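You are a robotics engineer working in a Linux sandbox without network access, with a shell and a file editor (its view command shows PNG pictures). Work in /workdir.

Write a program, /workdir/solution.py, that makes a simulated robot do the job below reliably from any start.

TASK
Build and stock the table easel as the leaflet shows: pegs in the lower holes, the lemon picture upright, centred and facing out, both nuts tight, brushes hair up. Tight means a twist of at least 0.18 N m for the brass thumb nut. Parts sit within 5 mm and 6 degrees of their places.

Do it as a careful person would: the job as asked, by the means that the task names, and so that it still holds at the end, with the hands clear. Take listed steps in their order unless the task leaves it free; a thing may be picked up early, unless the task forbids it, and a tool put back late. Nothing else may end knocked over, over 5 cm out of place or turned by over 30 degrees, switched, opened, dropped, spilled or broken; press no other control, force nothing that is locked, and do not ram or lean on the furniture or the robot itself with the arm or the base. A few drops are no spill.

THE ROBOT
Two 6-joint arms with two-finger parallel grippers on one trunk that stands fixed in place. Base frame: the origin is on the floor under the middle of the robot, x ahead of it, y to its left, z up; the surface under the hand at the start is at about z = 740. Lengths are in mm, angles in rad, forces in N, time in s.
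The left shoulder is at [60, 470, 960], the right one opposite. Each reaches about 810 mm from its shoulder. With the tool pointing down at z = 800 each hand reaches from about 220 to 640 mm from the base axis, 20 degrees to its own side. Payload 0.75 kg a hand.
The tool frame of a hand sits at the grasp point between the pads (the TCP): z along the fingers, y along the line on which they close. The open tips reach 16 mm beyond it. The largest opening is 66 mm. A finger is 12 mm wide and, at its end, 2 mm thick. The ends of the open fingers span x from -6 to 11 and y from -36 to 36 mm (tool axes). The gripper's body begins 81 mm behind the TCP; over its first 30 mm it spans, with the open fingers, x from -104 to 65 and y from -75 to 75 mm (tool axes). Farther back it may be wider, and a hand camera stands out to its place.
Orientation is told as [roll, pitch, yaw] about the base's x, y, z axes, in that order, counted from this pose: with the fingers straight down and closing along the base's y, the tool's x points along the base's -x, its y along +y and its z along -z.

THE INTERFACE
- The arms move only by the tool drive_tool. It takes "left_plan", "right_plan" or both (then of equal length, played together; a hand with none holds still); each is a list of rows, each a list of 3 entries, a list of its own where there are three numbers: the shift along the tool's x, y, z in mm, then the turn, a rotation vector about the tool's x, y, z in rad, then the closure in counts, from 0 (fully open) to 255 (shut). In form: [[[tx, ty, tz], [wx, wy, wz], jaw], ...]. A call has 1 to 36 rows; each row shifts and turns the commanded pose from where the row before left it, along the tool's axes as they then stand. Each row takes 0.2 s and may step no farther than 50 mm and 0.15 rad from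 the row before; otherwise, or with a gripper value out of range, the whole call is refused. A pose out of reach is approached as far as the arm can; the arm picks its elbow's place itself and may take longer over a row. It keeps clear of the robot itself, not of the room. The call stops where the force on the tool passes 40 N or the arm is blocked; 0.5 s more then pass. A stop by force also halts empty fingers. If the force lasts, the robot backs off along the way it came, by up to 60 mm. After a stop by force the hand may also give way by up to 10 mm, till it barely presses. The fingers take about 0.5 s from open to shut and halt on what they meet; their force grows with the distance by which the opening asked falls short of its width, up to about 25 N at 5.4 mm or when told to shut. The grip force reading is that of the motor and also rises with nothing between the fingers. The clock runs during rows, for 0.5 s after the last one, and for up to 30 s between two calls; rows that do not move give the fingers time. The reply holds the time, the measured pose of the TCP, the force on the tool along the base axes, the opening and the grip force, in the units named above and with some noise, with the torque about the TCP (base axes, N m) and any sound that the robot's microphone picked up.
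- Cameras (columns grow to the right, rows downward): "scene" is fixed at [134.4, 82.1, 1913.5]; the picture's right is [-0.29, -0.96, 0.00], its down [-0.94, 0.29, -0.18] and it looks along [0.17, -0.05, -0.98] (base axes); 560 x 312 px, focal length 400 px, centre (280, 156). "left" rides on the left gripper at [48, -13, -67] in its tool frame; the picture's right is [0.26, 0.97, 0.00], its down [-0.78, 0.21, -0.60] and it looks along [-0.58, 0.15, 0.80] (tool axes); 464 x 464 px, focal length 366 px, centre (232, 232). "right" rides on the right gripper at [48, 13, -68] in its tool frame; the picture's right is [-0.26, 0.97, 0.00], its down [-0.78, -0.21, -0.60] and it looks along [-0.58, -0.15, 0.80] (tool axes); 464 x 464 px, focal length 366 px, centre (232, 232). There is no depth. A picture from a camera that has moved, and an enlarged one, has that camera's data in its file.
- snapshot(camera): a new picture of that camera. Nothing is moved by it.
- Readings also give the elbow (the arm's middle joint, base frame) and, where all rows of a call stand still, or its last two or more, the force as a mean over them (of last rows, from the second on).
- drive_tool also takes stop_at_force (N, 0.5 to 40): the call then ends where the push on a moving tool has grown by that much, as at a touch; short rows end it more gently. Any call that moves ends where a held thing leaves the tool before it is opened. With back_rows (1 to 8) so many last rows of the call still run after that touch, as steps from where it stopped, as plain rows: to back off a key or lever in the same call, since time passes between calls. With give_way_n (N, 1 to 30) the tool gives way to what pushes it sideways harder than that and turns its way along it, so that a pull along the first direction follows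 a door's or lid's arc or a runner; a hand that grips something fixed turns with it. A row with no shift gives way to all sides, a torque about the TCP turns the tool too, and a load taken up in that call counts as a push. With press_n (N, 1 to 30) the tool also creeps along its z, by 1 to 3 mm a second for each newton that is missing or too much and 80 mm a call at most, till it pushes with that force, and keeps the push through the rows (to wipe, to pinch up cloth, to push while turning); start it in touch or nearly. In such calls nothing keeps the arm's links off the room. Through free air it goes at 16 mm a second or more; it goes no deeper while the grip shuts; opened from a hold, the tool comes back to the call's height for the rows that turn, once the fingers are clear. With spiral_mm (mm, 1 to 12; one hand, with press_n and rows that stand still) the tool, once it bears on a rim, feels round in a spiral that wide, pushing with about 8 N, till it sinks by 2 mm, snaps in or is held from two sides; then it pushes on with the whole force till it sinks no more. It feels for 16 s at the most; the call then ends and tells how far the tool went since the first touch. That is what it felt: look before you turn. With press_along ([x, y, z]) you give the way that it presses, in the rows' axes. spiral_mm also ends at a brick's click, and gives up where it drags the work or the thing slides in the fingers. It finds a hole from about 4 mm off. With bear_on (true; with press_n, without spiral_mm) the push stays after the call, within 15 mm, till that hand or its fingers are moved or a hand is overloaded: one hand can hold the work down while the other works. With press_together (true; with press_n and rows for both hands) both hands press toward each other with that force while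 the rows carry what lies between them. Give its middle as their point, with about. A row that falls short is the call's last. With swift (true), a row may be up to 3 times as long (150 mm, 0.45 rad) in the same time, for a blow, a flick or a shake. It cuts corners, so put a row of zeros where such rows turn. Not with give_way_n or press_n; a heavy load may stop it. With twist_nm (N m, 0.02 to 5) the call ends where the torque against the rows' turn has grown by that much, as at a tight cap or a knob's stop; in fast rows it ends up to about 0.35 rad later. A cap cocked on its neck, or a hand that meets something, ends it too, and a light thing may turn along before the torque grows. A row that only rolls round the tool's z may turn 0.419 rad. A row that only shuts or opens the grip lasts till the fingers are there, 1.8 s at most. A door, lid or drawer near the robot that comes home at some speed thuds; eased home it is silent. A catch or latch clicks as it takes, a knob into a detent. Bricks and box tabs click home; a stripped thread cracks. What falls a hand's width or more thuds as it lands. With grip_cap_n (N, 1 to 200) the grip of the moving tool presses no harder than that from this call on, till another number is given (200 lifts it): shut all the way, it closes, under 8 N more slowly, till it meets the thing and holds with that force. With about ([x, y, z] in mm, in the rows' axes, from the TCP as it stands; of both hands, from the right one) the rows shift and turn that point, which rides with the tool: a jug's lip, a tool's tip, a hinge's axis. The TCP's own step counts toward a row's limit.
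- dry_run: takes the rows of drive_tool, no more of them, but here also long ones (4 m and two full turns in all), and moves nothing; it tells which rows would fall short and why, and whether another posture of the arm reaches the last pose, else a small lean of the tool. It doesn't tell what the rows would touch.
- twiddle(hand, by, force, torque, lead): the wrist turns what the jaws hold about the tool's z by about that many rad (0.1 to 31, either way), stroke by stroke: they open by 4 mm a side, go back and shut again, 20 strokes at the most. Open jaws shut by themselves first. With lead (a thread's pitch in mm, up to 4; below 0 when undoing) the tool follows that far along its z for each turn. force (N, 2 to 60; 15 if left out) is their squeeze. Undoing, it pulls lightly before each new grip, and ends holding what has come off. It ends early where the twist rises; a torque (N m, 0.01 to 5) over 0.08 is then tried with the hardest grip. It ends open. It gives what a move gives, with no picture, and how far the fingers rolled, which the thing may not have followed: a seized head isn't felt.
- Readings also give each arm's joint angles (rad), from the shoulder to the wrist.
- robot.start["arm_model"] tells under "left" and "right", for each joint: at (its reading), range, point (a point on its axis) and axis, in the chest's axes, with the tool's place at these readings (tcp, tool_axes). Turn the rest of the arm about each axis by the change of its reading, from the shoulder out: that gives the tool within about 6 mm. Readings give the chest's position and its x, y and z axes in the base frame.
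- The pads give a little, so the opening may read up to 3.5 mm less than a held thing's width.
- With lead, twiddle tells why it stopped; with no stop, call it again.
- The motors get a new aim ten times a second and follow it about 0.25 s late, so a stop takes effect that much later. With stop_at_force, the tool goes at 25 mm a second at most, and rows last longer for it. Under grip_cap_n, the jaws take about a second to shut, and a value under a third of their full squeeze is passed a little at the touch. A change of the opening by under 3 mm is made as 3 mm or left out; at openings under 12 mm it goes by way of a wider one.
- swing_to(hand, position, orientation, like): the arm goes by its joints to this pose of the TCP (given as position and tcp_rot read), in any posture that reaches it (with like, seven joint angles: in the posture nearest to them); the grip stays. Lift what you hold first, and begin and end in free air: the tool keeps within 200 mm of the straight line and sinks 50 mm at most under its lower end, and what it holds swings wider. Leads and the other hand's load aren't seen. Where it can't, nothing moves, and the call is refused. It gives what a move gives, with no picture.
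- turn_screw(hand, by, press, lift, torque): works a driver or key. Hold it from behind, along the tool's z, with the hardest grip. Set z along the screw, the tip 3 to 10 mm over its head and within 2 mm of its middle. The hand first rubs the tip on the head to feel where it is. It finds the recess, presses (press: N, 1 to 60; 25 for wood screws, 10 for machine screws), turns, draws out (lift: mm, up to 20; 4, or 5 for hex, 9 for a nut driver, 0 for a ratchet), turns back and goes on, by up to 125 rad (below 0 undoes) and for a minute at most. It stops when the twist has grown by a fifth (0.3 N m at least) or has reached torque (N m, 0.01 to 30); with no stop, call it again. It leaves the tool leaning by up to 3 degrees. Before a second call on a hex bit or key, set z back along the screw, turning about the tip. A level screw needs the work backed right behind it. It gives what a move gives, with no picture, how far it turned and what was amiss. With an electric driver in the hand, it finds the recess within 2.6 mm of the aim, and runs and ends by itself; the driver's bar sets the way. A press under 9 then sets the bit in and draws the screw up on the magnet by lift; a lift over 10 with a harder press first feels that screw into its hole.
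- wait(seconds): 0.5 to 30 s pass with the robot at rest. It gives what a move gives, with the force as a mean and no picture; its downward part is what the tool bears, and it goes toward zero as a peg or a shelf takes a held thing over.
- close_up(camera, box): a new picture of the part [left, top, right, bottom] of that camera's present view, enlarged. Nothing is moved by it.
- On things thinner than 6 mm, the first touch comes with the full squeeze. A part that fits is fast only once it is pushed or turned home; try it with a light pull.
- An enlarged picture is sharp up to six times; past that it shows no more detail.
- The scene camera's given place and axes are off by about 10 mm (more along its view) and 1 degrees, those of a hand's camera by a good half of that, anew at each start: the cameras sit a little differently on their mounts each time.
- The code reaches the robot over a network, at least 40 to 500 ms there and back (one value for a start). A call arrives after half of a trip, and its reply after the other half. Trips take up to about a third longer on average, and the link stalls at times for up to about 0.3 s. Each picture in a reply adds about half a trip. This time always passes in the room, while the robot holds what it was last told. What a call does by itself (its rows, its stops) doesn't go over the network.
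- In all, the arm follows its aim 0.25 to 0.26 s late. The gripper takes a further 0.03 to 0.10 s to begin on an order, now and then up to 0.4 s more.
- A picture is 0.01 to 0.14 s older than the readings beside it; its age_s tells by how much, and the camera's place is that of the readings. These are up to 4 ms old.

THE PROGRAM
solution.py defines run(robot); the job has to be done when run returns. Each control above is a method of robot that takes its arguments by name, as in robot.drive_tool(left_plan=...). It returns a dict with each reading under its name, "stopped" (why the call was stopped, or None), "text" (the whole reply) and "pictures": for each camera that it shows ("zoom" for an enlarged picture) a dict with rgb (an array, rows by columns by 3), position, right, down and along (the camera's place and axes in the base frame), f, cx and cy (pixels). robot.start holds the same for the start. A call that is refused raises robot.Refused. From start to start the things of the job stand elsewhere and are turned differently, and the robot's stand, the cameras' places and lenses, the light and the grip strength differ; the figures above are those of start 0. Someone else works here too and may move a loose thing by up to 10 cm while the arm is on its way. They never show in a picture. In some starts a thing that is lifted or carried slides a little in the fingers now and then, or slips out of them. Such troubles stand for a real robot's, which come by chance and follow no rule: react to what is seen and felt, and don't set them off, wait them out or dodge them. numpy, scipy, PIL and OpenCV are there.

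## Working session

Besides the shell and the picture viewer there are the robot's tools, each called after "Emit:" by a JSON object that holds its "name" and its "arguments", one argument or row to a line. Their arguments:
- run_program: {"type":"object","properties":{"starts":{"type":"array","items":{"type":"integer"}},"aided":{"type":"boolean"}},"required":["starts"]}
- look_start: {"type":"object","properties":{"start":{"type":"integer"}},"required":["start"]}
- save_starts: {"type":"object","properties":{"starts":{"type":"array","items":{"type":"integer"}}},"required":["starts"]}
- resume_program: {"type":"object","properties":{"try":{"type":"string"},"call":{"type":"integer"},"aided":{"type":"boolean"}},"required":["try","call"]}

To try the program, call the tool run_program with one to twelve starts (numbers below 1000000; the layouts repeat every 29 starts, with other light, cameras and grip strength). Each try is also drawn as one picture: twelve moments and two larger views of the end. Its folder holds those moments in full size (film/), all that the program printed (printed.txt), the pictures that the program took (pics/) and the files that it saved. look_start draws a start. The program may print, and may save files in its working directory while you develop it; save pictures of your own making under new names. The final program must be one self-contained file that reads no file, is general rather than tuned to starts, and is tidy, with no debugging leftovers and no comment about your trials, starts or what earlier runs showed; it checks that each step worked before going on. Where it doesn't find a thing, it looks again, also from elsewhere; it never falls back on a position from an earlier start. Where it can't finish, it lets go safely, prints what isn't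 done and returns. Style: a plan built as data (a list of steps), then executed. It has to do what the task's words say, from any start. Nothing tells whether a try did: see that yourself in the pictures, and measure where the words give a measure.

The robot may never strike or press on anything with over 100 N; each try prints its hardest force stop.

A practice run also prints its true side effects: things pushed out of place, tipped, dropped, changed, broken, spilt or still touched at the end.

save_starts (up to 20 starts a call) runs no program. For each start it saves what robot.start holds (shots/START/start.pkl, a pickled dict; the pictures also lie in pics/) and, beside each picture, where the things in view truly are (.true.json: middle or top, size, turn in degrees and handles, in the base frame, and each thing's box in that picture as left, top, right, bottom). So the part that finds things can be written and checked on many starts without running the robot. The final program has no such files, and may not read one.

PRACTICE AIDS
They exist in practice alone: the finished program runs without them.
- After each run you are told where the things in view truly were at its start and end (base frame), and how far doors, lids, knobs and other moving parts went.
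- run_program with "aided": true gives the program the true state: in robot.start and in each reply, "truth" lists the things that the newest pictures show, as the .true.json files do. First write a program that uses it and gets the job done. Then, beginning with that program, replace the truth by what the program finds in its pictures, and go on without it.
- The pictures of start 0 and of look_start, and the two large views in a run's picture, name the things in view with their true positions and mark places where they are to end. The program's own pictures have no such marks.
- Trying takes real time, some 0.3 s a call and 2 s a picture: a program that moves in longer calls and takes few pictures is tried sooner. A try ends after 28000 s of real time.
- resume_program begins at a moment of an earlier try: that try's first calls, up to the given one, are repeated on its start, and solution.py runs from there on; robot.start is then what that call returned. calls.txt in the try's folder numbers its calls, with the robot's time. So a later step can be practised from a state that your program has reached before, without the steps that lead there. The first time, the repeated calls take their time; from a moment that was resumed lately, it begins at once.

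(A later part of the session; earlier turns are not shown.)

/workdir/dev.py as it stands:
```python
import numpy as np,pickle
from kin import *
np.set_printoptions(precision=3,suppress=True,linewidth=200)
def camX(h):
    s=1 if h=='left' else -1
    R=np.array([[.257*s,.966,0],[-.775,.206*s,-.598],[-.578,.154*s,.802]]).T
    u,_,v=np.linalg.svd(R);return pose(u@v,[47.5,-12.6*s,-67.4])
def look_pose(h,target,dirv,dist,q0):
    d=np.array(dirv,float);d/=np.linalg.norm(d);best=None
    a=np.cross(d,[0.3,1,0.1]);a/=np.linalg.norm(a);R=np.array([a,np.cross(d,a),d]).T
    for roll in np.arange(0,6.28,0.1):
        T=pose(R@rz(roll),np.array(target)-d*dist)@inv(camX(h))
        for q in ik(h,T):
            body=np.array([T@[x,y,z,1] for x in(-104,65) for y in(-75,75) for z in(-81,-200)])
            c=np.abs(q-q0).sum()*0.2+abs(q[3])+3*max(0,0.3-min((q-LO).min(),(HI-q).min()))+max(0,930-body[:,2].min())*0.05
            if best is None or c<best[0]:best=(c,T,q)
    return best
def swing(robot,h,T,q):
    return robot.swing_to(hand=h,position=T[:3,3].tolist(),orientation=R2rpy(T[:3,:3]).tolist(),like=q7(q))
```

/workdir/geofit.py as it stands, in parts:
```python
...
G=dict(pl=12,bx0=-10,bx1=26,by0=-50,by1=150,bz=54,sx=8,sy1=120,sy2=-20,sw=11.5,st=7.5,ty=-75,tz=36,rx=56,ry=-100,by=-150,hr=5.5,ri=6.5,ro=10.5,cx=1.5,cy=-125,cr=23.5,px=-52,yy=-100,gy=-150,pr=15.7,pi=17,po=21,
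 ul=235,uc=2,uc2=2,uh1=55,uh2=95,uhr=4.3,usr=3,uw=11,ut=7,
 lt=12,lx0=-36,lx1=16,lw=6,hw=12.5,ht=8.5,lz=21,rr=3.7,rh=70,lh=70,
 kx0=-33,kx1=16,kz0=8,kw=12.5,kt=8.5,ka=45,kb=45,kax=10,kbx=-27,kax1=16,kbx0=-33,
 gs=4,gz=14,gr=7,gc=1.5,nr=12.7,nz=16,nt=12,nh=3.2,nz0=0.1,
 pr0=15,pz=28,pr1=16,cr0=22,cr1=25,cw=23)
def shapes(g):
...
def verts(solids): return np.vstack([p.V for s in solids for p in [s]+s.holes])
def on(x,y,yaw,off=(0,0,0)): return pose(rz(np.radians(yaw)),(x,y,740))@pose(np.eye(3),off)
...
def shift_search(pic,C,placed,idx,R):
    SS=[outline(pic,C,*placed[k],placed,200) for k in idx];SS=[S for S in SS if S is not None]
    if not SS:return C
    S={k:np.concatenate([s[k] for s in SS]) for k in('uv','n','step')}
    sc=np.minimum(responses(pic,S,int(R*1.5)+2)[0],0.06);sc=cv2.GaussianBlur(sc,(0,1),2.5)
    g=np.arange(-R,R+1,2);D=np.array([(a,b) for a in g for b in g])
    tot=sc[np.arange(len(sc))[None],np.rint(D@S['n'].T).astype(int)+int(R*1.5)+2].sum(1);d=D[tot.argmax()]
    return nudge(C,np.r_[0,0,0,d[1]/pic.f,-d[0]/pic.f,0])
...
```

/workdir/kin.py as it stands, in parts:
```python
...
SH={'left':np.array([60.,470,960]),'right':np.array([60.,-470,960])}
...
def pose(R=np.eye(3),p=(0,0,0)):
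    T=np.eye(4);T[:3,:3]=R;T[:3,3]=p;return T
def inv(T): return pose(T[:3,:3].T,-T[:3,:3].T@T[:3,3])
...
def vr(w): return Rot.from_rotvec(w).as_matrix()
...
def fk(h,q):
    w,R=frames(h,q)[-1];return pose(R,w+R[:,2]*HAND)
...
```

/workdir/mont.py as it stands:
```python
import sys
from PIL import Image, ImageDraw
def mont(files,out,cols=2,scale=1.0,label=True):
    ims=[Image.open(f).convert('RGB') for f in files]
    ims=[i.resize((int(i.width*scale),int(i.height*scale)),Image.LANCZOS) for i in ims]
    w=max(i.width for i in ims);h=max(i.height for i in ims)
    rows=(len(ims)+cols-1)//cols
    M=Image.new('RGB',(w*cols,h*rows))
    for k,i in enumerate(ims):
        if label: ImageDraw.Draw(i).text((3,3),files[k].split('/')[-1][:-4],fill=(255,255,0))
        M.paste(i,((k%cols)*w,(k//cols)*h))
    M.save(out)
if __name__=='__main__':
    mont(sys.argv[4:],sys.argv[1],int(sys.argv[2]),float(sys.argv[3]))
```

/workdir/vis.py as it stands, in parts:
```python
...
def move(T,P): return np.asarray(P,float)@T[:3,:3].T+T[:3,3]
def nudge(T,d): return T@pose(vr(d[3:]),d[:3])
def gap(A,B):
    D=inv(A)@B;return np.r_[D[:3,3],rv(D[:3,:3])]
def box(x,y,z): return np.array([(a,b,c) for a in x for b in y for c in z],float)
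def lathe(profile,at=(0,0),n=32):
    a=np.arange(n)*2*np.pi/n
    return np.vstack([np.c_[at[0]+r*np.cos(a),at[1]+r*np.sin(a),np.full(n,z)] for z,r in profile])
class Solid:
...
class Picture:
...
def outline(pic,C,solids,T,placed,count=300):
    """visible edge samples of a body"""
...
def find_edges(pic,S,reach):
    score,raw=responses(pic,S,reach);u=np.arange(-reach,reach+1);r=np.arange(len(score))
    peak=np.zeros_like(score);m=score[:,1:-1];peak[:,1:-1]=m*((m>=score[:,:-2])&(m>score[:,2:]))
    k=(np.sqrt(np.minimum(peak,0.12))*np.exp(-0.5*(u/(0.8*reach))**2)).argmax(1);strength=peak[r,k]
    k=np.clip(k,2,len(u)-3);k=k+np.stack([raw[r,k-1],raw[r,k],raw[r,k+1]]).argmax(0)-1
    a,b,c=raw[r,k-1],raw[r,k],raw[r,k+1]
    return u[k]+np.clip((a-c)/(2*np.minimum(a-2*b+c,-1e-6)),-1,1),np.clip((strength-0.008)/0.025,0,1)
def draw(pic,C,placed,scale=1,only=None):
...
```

Emit:
{"name": "run_program", "arguments": {
  "starts": [0,1,4]
}}

```text
start 0: the program crashed; ended at 0 s after 0 calls; force stops 0; side effects: none; picture: runs/007_start0/film.png
truly, at the start (base frame, mm): easel upright middle [400.0, 275.0, 747.0], turned -90.0 degrees; ledge peg middle [596.0, -169.0, 763.0], turned 23.0 degrees; easel upright middle [408.0, 334.0, 747.0], turned -88.0 degrees; ledge peg middle [471.0, -458.0, 763.0], turned -23.0 degrees; canvas ledge middle [369.0, 493.0, 750.0], turned 29.0 degrees; small lemon canvas middle [517.0, -252.0, 811.0], turned -82.0 degrees; canvas clamp middle [360.0, -188.0, 750.0], turned 2.0 degrees; easel head rail middle [394.0, 390.0, 747.0], turned 0.0 degrees; teal water cup middle [292.0, -23.0, 768.0], turned 88.0 degrees; little yellow pot middle [317.0, 138.0, 760.0], turned 114.0 degrees; little green pot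 middle [300.0, -276.0, 760.0], turned 164.0 degrees; short red brush middle [420.0, -382.0, 819.0], turned -79.0 degrees; short blue brush middle [412.0, -342.0, 819.0], turned -79.0 degrees; brass thumb nut middle [249.0, 67.0, 748.0], turned -99.0 degrees; brass thumb nut middle [299.0, -487.0, 748.0], turned -147.0 degrees; easel base middle [464.0, 50.0, 767.0], turned -90.0 degrees
truly, at the end (base frame, mm): easel upright middle [400.0, 275.0, 747.0], turned -90.0 degrees; ledge peg middle [596.0, -169.0, 763.0], turned 23.0 degrees; easel upright middle [408.0, 334.0, 747.0], turned -88.0 degrees; ledge peg middle [471.0, -458.0, 763.0], turned -23.0 degrees; canvas ledge middle [369.0, 493.0, 750.0], turned 29.0 degrees; small lemon canvas middle [517.0, -252.0, 811.0], turned -82.0 degrees; canvas clamp middle [360.0, -188.0, 750.0], turned 2.0 degrees; easel head rail middle [394.0, 390.0, 747.0], turned 0.0 degrees; teal water cup middle [292.0, -23.0, 768.0], turned 88.0 degrees; little yellow pot middle [317.0, 138.0, 760.0], turned 114.0 degrees; little green pot middle [300.0, -276.0, 760.0], turned 164.0 degrees; short red brush middle [420.0, -382.0, 819.0], turned -79.0 degrees; short blue brush middle [412.0, -342.0, 819.0], turned -79.0 degrees; brass thumb nut middle [249.0, 67.0, 748.0], turned -99.0 degrees; brass thumb nut middle [299.0, -487.0, 748.0], turned -147.0 degrees; easel base middle [464.0, 50.0, 767.0], turned -90.0 degrees
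Traceback (most recent call last):
  File "solution.py", line 5, in run
    truth={t['name']:t for t in robot.start['truth']}
                                ~~~~~~~~~~~^^^^^^^^^
KeyError: 'truth'

start 1: the program crashed; ended at 0 s after 0 calls; force stops 0; side effects: none; picture: runs/007_start1/film.png
truly, at the start (base frame, mm): easel upright middle [413.0, 322.0, 747.0], turned -92.0 degrees; easel upright middle [441.0, 375.0, 747.0], turned -92.0 degrees; ledge peg middle [703.0, -193.0, 763.0], turned 85.0 degrees; canvas ledge middle [402.0, 607.0, 750.0], turned 156.0 degrees; small lemon canvas middle [596.0, -269.0, 811.0], turned -87.0 degrees; canvas clamp middle [330.0, 169.0, 750.0], turned -77.0 degrees; easel head rail middle [374.0, 459.0, 747.0], turned 22.0 degrees; teal water cup middle [348.0, -261.0, 768.0], turned 147.0 degrees; little yellow pot middle [525.0, -116.0, 760.0], turned 75.0 degrees; little green pot middle [384.0, -190.0, 760.0], turned -74.0 degrees; short red brush middle [461.0, -309.0, 819.0], turned -104.0 degrees; short blue brush middle [471.0, -270.0, 819.0], turned -104.0 degrees; brass thumb nut middle [349.0, 37.0, 748.0], turned 49.0 degrees; brass thumb nut middle [403.0, -38.0, 748.0], turned 117.0 degrees; easel base middle [514.0, 100.0, 767.0], turned -90.0 degrees; peg holder middle [476.0, -251.0, 752.0], turned -104.0 degrees
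truly, at the end (base frame, mm): easel upright middle [413.0, 322.0, 747.0], turned -92.0 degrees; easel upright middle [441.0, 375.0, 747.0], turned -92.0 degrees; ledge peg middle [703.0, -193.0, 763.0], turned 85.0 degrees; canvas ledge middle [402.0, 607.0, 750.0], turned 156.0 degrees; small lemon canvas middle [596.0, -269.0, 811.0], turned -87.0 degrees; canvas clamp middle [330.0, 169.0, 750.0], turned -77.0 degrees; easel head rail middle [374.0, 459.0, 747.0], turned 22.0 degrees; teal water cup middle [348.0, -261.0, 768.0], turned 147.0 degrees; little yellow pot middle [525.0, -116.0, 760.0], turned 75.0 degrees; little green pot middle [384.0, -190.0, 760.0], turned -74.0 degrees; short red brush middle [461.0, -309.0, 819.0], turned -104.0 degrees; short blue brush middle [471.0, -270.0, 819.0], turned -104.0 degrees; brass thumb nut middle [349.0, 37.0, 748.0], turned 49.0 degrees; brass thumb nut middle [403.0, -38.0, 748.0], turned 117.0 degrees; easel base middle [514.0, 100.0, 767.0], turned -90.0 degrees; peg holder middle [476.0, -251.0, 752.0], turned -104.0 degrees
Traceback (most recent call last):
  File "solution.py", line 5, in run
    truth={t['name']:t for t in robot.start['truth']}
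                                ~~~~~~~~~~~^^^^^^^^^
KeyError: 'truth'

start 4: the program crashed; ended at 0 s after 0 calls; force stops 0; side effects: none; picture: runs/007_start4/film.png
truly, at the start (base frame, mm): easel upright middle [433.0, 320.0, 747.0], turned -92.0 degrees; easel upright middle [436.0, 370.0, 747.0], turned -91.0 degrees; canvas ledge middle [417.0, 532.0, 750.0], turned 167.0 degrees; small lemon canvas middle [578.0, -238.0, 811.0], turned -85.0 degrees; canvas clamp middle [364.0, -142.0, 750.0], turned 73.0 degrees; easel head rail middle [514.0, 421.0, 747.0], turned -6.0 degrees; teal water cup middle [364.0, -309.0, 768.0], turned 74.0 degrees; little yellow pot middle [387.0, 42.0, 760.0], turned 170.0 degrees; little green pot middle [268.0, -161.0, 760.0], turned -36.0 degrees; short red brush middle [488.0, -291.0, 819.0], turned -86.0 degrees; short blue brush middle [485.0, -251.0, 819.0], turned -86.0 degrees; brass thumb nut middle [291.0, 61.0, 748.0], turned 170.0 degrees; brass thumb nut middle [469.0, -400.0, 748.0], turned 95.0 degrees; peg holder middle [484.0, -231.0, 752.0], turned -86.0 degrees; canvas holder middle [578.0, -238.0, 752.0], turned -85.0 degrees; easel base middle [514.0, 100.0, 767.0], turned -90.0 degrees
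truly, at the end (base frame, mm): easel upright middle [433.0, 320.0, 747.0], turned -92.0 degrees; easel upright middle [436.0, 370.0, 747.0], turned -91.0 degrees; canvas ledge middle [417.0, 532.0, 750.0], turned 167.0 degrees; small lemon canvas middle [578.0, -238.0, 811.0], turned -85.0 degrees; canvas clamp middle [364.0, -142.0, 750.0], turned 73.0 degrees; easel head rail middle [514.0, 421.0, 747.0], turned -6.0 degrees; teal water cup middle [364.0, -309.0, 768.0], turned 74.0 degrees; little yellow pot middle [387.0, 42.0, 760.0], turned 170.0 degrees; little green pot middle [268.0, -161.0, 760.0], turned -36.0 degrees; short red brush middle [488.0, -291.0, 819.0], turned -86.0 degrees; short blue brush middle [485.0, -251.0, 819.0], turned -86.0 degrees; brass thumb nut middle [291.0, 61.0, 748.0], turned 170.0 degrees; brass thumb nut middle [469.0, -400.0, 748.0], turned 95.0 degrees; peg holder middle [484.0, -231.0, 752.0], turned -86.0 degrees; canvas holder middle [578.0, -238.0, 752.0], turned -85.0 degrees; easel base middle [514.0, 100.0, 767.0], turned -90.0 degrees
Traceback (most recent call last):
  File "solution.py", line 5, in run
    truth={t['name']:t for t in robot.start['truth']}
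                                ~~~~~~~~~~~^^^^^^^^^
KeyError: 'truth'
```

Emit:
{"name": "run_program", "arguments": {
  "starts": [0,1,4],
  "aided": true
}}

```text
start 0: the program crashed; ended at 372 s after 242 calls; force stops 0; side effects: none; picture: runs/008_start0/film.png
truly, at the start (base frame, mm): easel upright middle [400.0, 275.0, 747.0], turned -90.0 degrees; ledge peg middle [596.0, -169.0, 763.0], turned 23.0 degrees; easel upright middle [408.0, 334.0, 747.0], turned -88.0 degrees; ledge peg middle [471.0, -458.0, 763.0], turned -23.0 degrees; canvas ledge middle [369.0, 493.0, 750.0], turned 29.0 degrees; small lemon canvas middle [517.0, -252.0, 811.0], turned -82.0 degrees; canvas clamp middle [360.0, -188.0, 750.0], turned 2.0 degrees; easel head rail middle [394.0, 390.0, 747.0], turned 0.0 degrees; teal water cup middle [292.0, -23.0, 768.0], turned 88.0 degrees; little yellow pot middle [317.0, 138.0, 760.0], turned 114.0 degrees; little green pot middle [300.0, -276.0, 760.0], turned 164.0 degrees; short red brush middle [420.0, -382.0, 819.0], turned -79.0 degrees; short blue brush middle [412.0, -342.0, 819.0], turned -79.0 degrees; brass thumb nut middle [249.0, 67.0, 748.0], turned -99.0 degrees; brass thumb nut middle [299.0, -487.0, 748.0], turned -147.0 degrees; easel base middle [464.0, 50.0, 767.0], turned -90.0 degrees
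truly, at the end (base frame, mm): easel upright middle [400.0, 275.0, 747.0], turned -90.0 degrees; ledge peg middle [596.0, -169.0, 763.0], turned 23.0 degrees; easel upright middle [408.0, 334.0, 747.0], turned -88.0 degrees; ledge peg middle [471.0, -458.0, 763.0], turned -23.0 degrees; canvas ledge middle [369.0, 493.0, 750.0], turned 29.0 degrees; small lemon canvas middle [517.0, -252.0, 811.0], turned -82.0 degrees; canvas clamp middle [360.0, -188.0, 750.0], turned 2.0 degrees; easel head rail middle [394.0, 390.0, 747.0], turned 0.0 degrees; teal water cup middle [292.0, -23.0, 768.0], turned 88.0 degrees; little yellow pot middle [317.0, 138.0, 760.0], turned 114.0 degrees; little green pot middle [300.0, -276.0, 760.0], turned 164.0 degrees; short red brush middle [420.0, -382.0, 819.0], turned -79.0 degrees; short blue brush middle [412.0, -342.0, 819.0], turned -79.0 degrees; brass thumb nut middle [249.0, 67.0, 748.0], turned -99.0 degrees; brass thumb nut middle [299.0, -487.0, 748.0], turned -147.0 degrees; easel base middle [464.0, 50.0, 767.0], turned -90.0 degrees
0 66.0 0.0 228.0
60 50.0 0.0 229.7
120 35.0 0.1 231.6
180 19.0 0.1 233.2
255 0.0 19.6 235.1
0 66.0 0.1 237.1
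0 66.0 0.1 356.3
60 50.0 0.0 358.2
120 35.0 0.1 360.1
180 19.0 0.1 361.9
255 0.0 19.8 363.7
0 66.0 0.1 365.6
solution.py:39: UserWarning: Gimbal lock detected. Setting third angle to zero since it is not possible to uniquely determine all angles.
  rl=swing(robot,'left',T,qs[0])
Traceback (most recent call last):
  File "solution.py", line 43, in run
    r=swing(robot,'right',bb[1],bb[2]);grip.append((r,robot.snapshot(camera='right')['pictures']['right']))
  File "/workdir/dev.py", line 19, in swing
    return robot.swing_to(hand=h,position=T[:3,3].tolist(),orientation=R2rpy(T[:3,:3]).tolist(),like=q7(q))
           ~~~~~~~~~~~~~~^^^^^^^^^^^^^^^^^^^^^^^^^^^^^^^^^^^^^^^^^^^^^^^^^^^^^^^^^^^^^^^^^^^^^^^^^^^^^^^^^^
Refused: it found no way there; nothing moved

start 1: the program ran to its end; ended at 388 s after 241 calls; force stops 0; side effects: none; picture: runs/008_start1/film.png
truly, at the start (base frame, mm): easel upright middle [413.0, 322.0, 747.0], turned -92.0 degrees; easel upright middle [441.0, 375.0, 747.0], turned -92.0 degrees; ledge peg middle [703.0, -193.0, 763.0], turned 85.0 degrees; canvas ledge middle [402.0, 607.0, 750.0], turned 156.0 degrees; small lemon canvas middle [596.0, -269.0, 811.0], turned -87.0 degrees; canvas clamp middle [330.0, 169.0, 750.0], turned -77.0 degrees; easel head rail middle [374.0, 459.0, 747.0], turned 22.0 degrees; teal water cup middle [348.0, -261.0, 768.0], turned 147.0 degrees; little yellow pot middle [525.0, -116.0, 760.0], turned 75.0 degrees; little green pot middle [384.0, -190.0, 760.0], turned -74.0 degrees; short red brush middle [461.0, -309.0, 819.0], turned -104.0 degrees; short blue brush middle [471.0, -270.0, 819.0], turned -104.0 degrees; brass thumb nut middle [349.0, 37.0, 748.0],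 turned 49.0 degrees; brass thumb nut middle [403.0, -38.0, 748.0], turned 117.0 degrees; easel base middle [514.0, 100.0, 767.0], turned -90.0 degrees; peg holder middle [476.0, -251.0, 752.0], turned -104.0 degrees
truly, at the end (base frame, mm): easel upright middle [413.0, 322.0, 747.0], turned -92.0 degrees; easel upright middle [441.0, 375.0, 747.0], turned -92.0 degrees; canvas ledge middle [402.0, 607.0, 750.0], turned 156.0 degrees; small lemon canvas middle [596.0, -269.0, 811.0], turned -87.0 degrees; canvas clamp middle [330.0, 169.0, 750.0], turned -77.0 degrees; easel head rail middle [374.0, 459.0, 747.0], turned 22.0 degrees; teal water cup middle [348.0, -261.0, 768.0], turned 147.0 degrees; little yellow pot middle [525.0, -116.0, 760.0], turned 75.0 degrees; little green pot middle [384.0, -190.0, 760.0], turned -74.0 degrees; short red brush middle [461.0, -309.0, 819.0], turned -104.0 degrees; short blue brush middle [471.0, -270.0, 819.0], turned -104.0 degrees; brass thumb nut middle [349.0, 37.0, 748.0], turned 49.0 degrees; brass thumb nut middle [403.0, -38.0, 748.0], turned 117.0 degrees
0 66.0 0.1 242.2
60 49.9 0.1 244.0
120 35.0 0.1 245.8
180 19.0 0.0 247.6
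255 0.0 26.1 249.5
0 66.0 0.0 251.5
0 66.0 0.1 375.8
60 49.9 0.1 377.7
120 35.0 0.1 379.7
180 19.0 0.0 381.5
255 0.0 25.8 383.3
0 66.0 0.1 385.4

start 4: the program ran to its end; ended at 354 s after 241 calls; force stops 0; side effects: none; picture: runs/008_start4/film.png
truly, at the start (base frame, mm): easel upright middle [433.0, 320.0, 747.0], turned -92.0 degrees; easel upright middle [436.0, 370.0, 747.0], turned -91.0 degrees; canvas ledge middle [417.0, 532.0, 750.0], turned 167.0 degrees; small lemon canvas middle [578.0, -238.0, 811.0], turned -85.0 degrees; canvas clamp middle [364.0, -142.0, 750.0], turned 73.0 degrees; easel head rail middle [514.0, 421.0, 747.0], turned -6.0 degrees; teal water cup middle [364.0, -309.0, 768.0], turned 74.0 degrees; little yellow pot middle [387.0, 42.0, 760.0], turned 170.0 degrees; little green pot middle [268.0, -161.0, 760.0], turned -36.0 degrees; short red brush middle [488.0, -291.0, 819.0], turned -86.0 degrees; short blue brush middle [485.0, -251.0, 819.0], turned -86.0 degrees; brass thumb nut middle [291.0, 61.0, 748.0], turned 170.0 degrees; brass thumb nut middle [469.0, -400.0, 748.0], turned 95.0 degrees; peg holder middle [484.0, -231.0, 752.0], turned -86.0 degrees; canvas holder middle [578.0, -238.0, 752.0], turned -85.0 degrees; easel base middle [514.0, 100.0, 767.0], turned -90.0 degrees
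truly, at the end (base frame, mm): easel upright middle [433.0, 320.0, 747.0], turned -92.0 degrees; easel upright middle [436.0, 370.0, 747.0], turned -91.0 degrees; canvas ledge middle [417.0, 532.0, 750.0], turned 167.0 degrees; small lemon canvas middle [578.0, -238.0, 811.0], turned -85.0 degrees; canvas clamp middle [364.0, -142.0, 750.0], turned 73.0 degrees; easel head rail middle [514.0, 421.0, 747.0], turned -6.0 degrees; teal water cup middle [364.0, -309.0, 768.0], turned 74.0 degrees; little yellow pot middle [387.0, 42.0, 760.0], turned 170.0 degrees; little green pot middle [268.0, -161.0, 760.0], turned -36.0 degrees; short red brush middle [488.0, -291.0, 819.0], turned -86.0 degrees; short blue brush middle [485.0, -251.0, 819.0], turned -86.0 degrees; brass thumb nut middle [291.0, 61.0, 748.0], turned 170.0 degrees; brass thumb nut middle [469.0, -400.0, 748.0], turned 95.0 degrees
0 65.9 0.0 209.0
60 50.0 0.0 210.8
120 34.9 0.1 212.6
180 19.1 0.1 214.1
255 0.0 26.2 215.8
0 65.9 0.0 217.6
0 65.9 0.0 342.4
60 50.0 0.1 344.1
120 34.9 0.0 345.7
180 19.1 0.0 347.4
255 0.0 25.7 349.0
0 65.5 0.1 351.3
```

```bash
cd /workdir; cat > calfit.py <<'E'
import pickle,sys
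from geofit import *
from dev import camX
from scipy.optimize import least_squares
G.update(pl=16,bx0=-8,bx1=28,sx=10,tz=38,rx=55,cx=0.5,sw=11.4,st=7.4,hr=5.4,ri=6.3,ro=11,pi=16.5,po=21.2,pr=15.7,cr=23.7)
def jac(pic,C,T,O):
    X=inv(C)@T;Q=move(X,O['P']);gq=np.c_[O['n'],-(O['n']*Q[:,:2]).sum(1)/Q[:,2]]*pic.f/Q[:,2:];return -np.c_[gq,np.cross(Q,gq)],gq@X[:3,:3]
def big_fingers(): return [Solid(np.array([[-12,s*25,22],[17,s*25,22],[-12,s*45,22],[17,s*45,22],[-36,s*24,-60],[36,s*24,-60],[-36,s*66,-60],[36,s*66,-60]]),BLACK,edges=False) for s in(1,-1)]
BF=big_fingers()
def pnp(pic,C,h,S,T,reaches,search):
    pl=lambda C:[(S,T),table2,(BF,C@inv(camX(h)))]
    if search:C=shift_search(pic,C,pl(C),[0],search)
    for reach in reaches:
        O=outline(pic,C,S,T,pl(C),300)
        if O is None:return C,0
        r,w0=find_edges(pic,O,reach);J,_=jac(pic,C,T,O);d=np.zeros(6)
        for k in range(4):
            s=reach/(2+k);w=w0/(1+((r-J@d)/s)**2)**2/s**2
            d=np.linalg.solve(J.T@(J*w[:,None])+np.diag([1/5**2]*3+[1/0.03**2]*3),J.T@(w*r))
        C=nudge(C,d)
    return C,np.mean((np.abs(r-J@d)<0.7)&(w0>0.3))
table2=([Solid(box((200,900),(-600,800),(720,740)),TABLE,edges=False)],np.eye(4))
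def model(h,q,p,extra=None): return fk(h,q+p[:6])@pose(vr(p[9:12]),p[6:9])@camX(h)
if __name__=='__main__':
    S=shapes(G)['base'];data=[]
    for run in ('008_start1','008_start4'):
        b,log,_,_=pickle.load(open(f'runs/{run}/cal.pkl','rb'));T=on(b[0],b[1],0)
        for h in SH:
            V=[(q,e,Picture(p)) for hh,q,e,p in log if hh==h]
            res=[pnp(pic,pic.told,h,S,T,[16,12,8,6,4,3],40) for q,e,pic in V]
            for rep in range(2):
                def f(p):return np.r_[np.concatenate([gap(model(h,q,p),C)*[.3,.3,.3,100,100,100]*(sc>.6) for (q,e,pic),(C,sc) in zip(V,res)]),p[:6]*10,p[6:9]/10,p[9:]*30]
                p=least_squares(f,np.zeros(12),loss='soft_l1',f_scale=.5).x
                res=[max(r,pnp(pic,model(h,q,p),h,S,T,[8,6,4,3,3],10),key=lambda x:x[1]) for (q,e,pic),r in zip(V,res)]
            print(run,h,np.degrees(p[:6]),p[6:9],np.degrees(p[9:]),np.percentile([r[1] for r in res],[0,10,50,90]))
            data+=[[run,h,q,e,pic,C,sc,T] for (q,e,pic),(C,sc) in zip(V,res)]
    names='pl bx0 bx1 by0 by1 bz sx sy1 sy2 sw st ty tz rx ry by hr ri ro cx cy cr px yy gy pr pi po'.split();ng=len(names)
    for it in range(5):
        S=shapes(G)['base'];dV=np.array([(verts(shapes({**G,k:G[k]+.02})['base'])-verts(S))/.02 for k in names]);H=np.zeros((ng,ng));bb=np.zeros(ng)
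        for D in data:
            run,h,q,e,pic,C,sc,T=D;C,sc=pnp(pic,C,h,S,T,[3,3],0);D[5:7]=C,sc
            if sc<.6:continue
            O=outline(pic,C,S,T,[(S,T),table2,(BF,C@inv(camX(h)))],400);r,w=find_edges(pic,O,3);J,gp=jac(pic,C,T,O)
            dP=dV[:,O['ID'][:,0]]*(1-O['fr'])[None,:,None]+dV[:,O['ID'][:,1]]*O['fr'][None,:,None];K=(dP*gp[None]).sum(2).T
            w=w/(1+(r/.7)**2)**2;A=np.linalg.inv(J.T@(J*w[:,None])+np.eye(6)*1e-3);B=K.T@(J*w[:,None])
            H+=K.T@(K*w[:,None])-B@A@B.T;bb+=K.T@(w*r)-B@A@J.T@(w*r)
        d=np.linalg.solve(H+np.eye(ng),bb)
        for k,x in zip(names,d):G[k]+=x
    print(', '.join(f'{k}={G[k]:.2f}' for k in names),np.percentile([D[6] for D in data],[0,10,50,90]))
    pickle.dump(data,open('caldata.pkl','wb'))
E
OMP_NUM_THREADS=1 timeout 560 python3 calfit.py
```

```text
008_start1 left [-2.31  -1.431  1.675  6.096 -1.551  1.027] [-2.604  0.643  0.066] [ 0.299  0.01  -0.108] [0.498 0.572 0.638 0.745]
008_start1 right [-0.281  1.392 -1.155 -0.231  1.271  1.892] [ 2.593 -1.267 -6.137] [0.141 0.123 0.179] [0.538 0.566 0.611 0.646]
008_start4 left [-1.696  0.068 -0.224  2.902  1.211 -2.827] [11.885 -0.082 -5.142] [-0.212 -0.019  0.23 ] [0.507 0.596 0.637 0.696]
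008_start4 right [ 0.125  1.18  -1.029 -0.417  0.258  0.51 ] [ -0.164   1.949 -14.466] [ 0.344 -0.74   0.055] [0.507 0.6   0.632 0.664]
pl=14.91, bx0=-7.93, bx1=28.26, by0=-50.02, by1=150.29, bz=50.71, sx=9.88, sy1=119.88, sy2=-20.01, sw=11.30, st=7.01, ty=-76.16, tz=35.35, rx=55.54, ry=-100.34, by=-150.84, hr=4.72, ri=4.73, ro=10.92, cx=1.04, cy=-125.50, cr=23.72, px=-52.39, yy=-100.18, gy=-150.62, pr=15.48, pi=15.50, po=21.28 [0.704 0.802 0.881 0.948]
```

```bash
cd /workdir; cat > calfit2.py <<'E'
from calfit import *
G.update(pl=18,bx0=-8,bx1=28,by0=-50,by1=150,bz=54,sx=10,sy1=120,sy2=-20,sw=11.3,st=7.2,ty=-76,tz=38.3,rx=55.5,ry=-100.3,by=-150.8,hr=4.9,ri=6,ro=11,cx=1,cy=-125.5,cr=23.7,px=-52.4,yy=-100.2,gy=-150.6,pr=15.5,pi=16.5,po=21.3,X0=-75,X1=75,Y0=-175,Y1=175,TX0=-75,TX1=75,TY0=-175,Z0=0)
def base(g):
    g=type('g',(),g)
    ring=lambda at,ri,ro,col:Solid(lathe([(g.tz,ro),(g.tz+.1,ro)],at),col)
    well=lambda at,r:lathe([(g.pl+3,r),(g.tz,r)],at)
    R=lambda at,ri,ro,col:Solid(lathe([(g.tz,ro),(g.tz+.1,ro)],at),col,[lathe([(g.tz-.02,ri),(g.tz+.12,ri)],at)])
    return [Solid(box((g.X0,g.X1),(g.Y0,g.Y1),(g.Z0,g.pl)),WOOD),
      Solid(box((g.bx0,g.bx1),(g.by0,g.by1),(g.pl,g.bz)),WOOD,[box((g.sx-g.st,g.sx+g.st),(y-g.sw,y+g.sw),(g.pl+1,g.bz)) for y in(g.sy1,g.sy2)]),
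      Solid(box((g.TX0,g.TX1),(g.TY0,g.ty),(g.pl,g.tz)),WOOD,[well((g.rx,g.ry),g.hr),well((g.rx,g.by),g.hr),well((g.cx,g.cy),g.cr),well((g.px,g.yy),g.pr),well((g.px,g.gy),g.pr)]),
      R((g.rx,g.ry),g.ri,g.ro,RED),R((g.rx,g.by),g.ri,g.ro,BLUE),R((g.px,g.yy),g.pi,g.po,YELLOW),R((g.px,g.gy),g.pi,g.po,GREEN)]
data=pickle.load(open('caldata.pkl','rb'))
names='pl bx0 bx1 by0 by1 sw st ty tz rx ry by ro cx cy cr px yy gy po X0 X1 Y0 Y1 TX0 TX1 TY0 Z0'.split();ng=len(names)
for D in data:D[5]=pose(np.eye(3),(0,0,3))@D[5]
for it in range(6):
    S=base(G);dV=np.array([(verts(base({**G,k:G[k]+.02}))-verts(S))/.02 for k in names]);H=np.zeros((ng,ng));bb=np.zeros(ng)
    for D in data:
        run,h,q,e,pic,C,sc,T=D;C,sc=pnp(pic,C,h,S,T,[3],0);D[5:7]=C,sc
        O=outline(pic,C,S,T,[(S,T),table2,(BF,C@inv(camX(h)))],400);r,w=find_edges(pic,O,3);J,gp=jac(pic,C,T,O)
        dP=dV[:,O['ID'][:,0]]*(1-O['fr'])[None,:,None]+dV[:,O['ID'][:,1]]*O['fr'][None,:,None];K=(dP*gp[None]).sum(2).T
        w=w/(1+(r/.7)**2)**2;A=np.linalg.inv(J.T@(J*w[:,None])+np.eye(6)*1e-3);B=K.T@(J*w[:,None])
        H+=K.T@(K*w[:,None])-B@A@B.T;bb+=K.T@(w*r)-B@A@J.T@(w*r)
    d=np.linalg.solve(H+np.eye(ng),bb);d[0]*=1
    for k,x in zip(names,d):G[k]+=x
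    if it in(2,5):print(', '.join(f'{k}={G[k]:.2f}' for k in names),np.percentile([D[6] for D in data],[0,10,50,90]))
pickle.dump(data,open('caldata2.pkl','wb'))
for i,k in enumerate((3,50,80,120)):
    run,h,q,e,pic,C,sc,T=data[k];Image.fromarray(draw(pic,C,[(S,T),table2,(BF,C@inv(camX(h)))],2)).save(f'v/k{i}.png')
E
OMP_NUM_THREADS=1 timeout 560 python3 calfit2.py; python3 mont.py v/a.png 2 1 v/k?.png
```

```text
pl=17.68, bx0=-8.02, bx1=28.38, by0=-50.54, by1=152.01, sw=11.39, st=7.09, ty=-76.88, tz=38.28, rx=56.04, ry=-101.34, by=-152.24, ro=11.02, cx=1.08, cy=-126.75, cr=23.92, px=-52.80, yy=-101.28, gy=-152.18, po=21.49, X0=-75.92, X1=75.66, Y0=-177.31, Y1=177.33, TX0=-75.35, TX1=75.42, TY0=-176.69, Z0=2.98 [0.66  0.698 0.745 0.806]
pl=17.11, bx0=-8.21, bx1=28.73, by0=-51.01, by1=154.77, sw=11.60, st=7.13, ty=-77.75, tz=38.00, rx=56.79, ry=-102.56, by=-154.19, ro=11.18, cx=1.04, cy=-128.33, cr=24.27, px=-53.64, yy=-102.53, gy=-154.13, po=21.79, X0=-77.11, X1=76.72, Y0=-179.71, Y1=180.36, TX0=-76.48, TX1=76.45, TY0=-178.97, Z0=2.38 [0.671 0.722 0.767 0.827]
```

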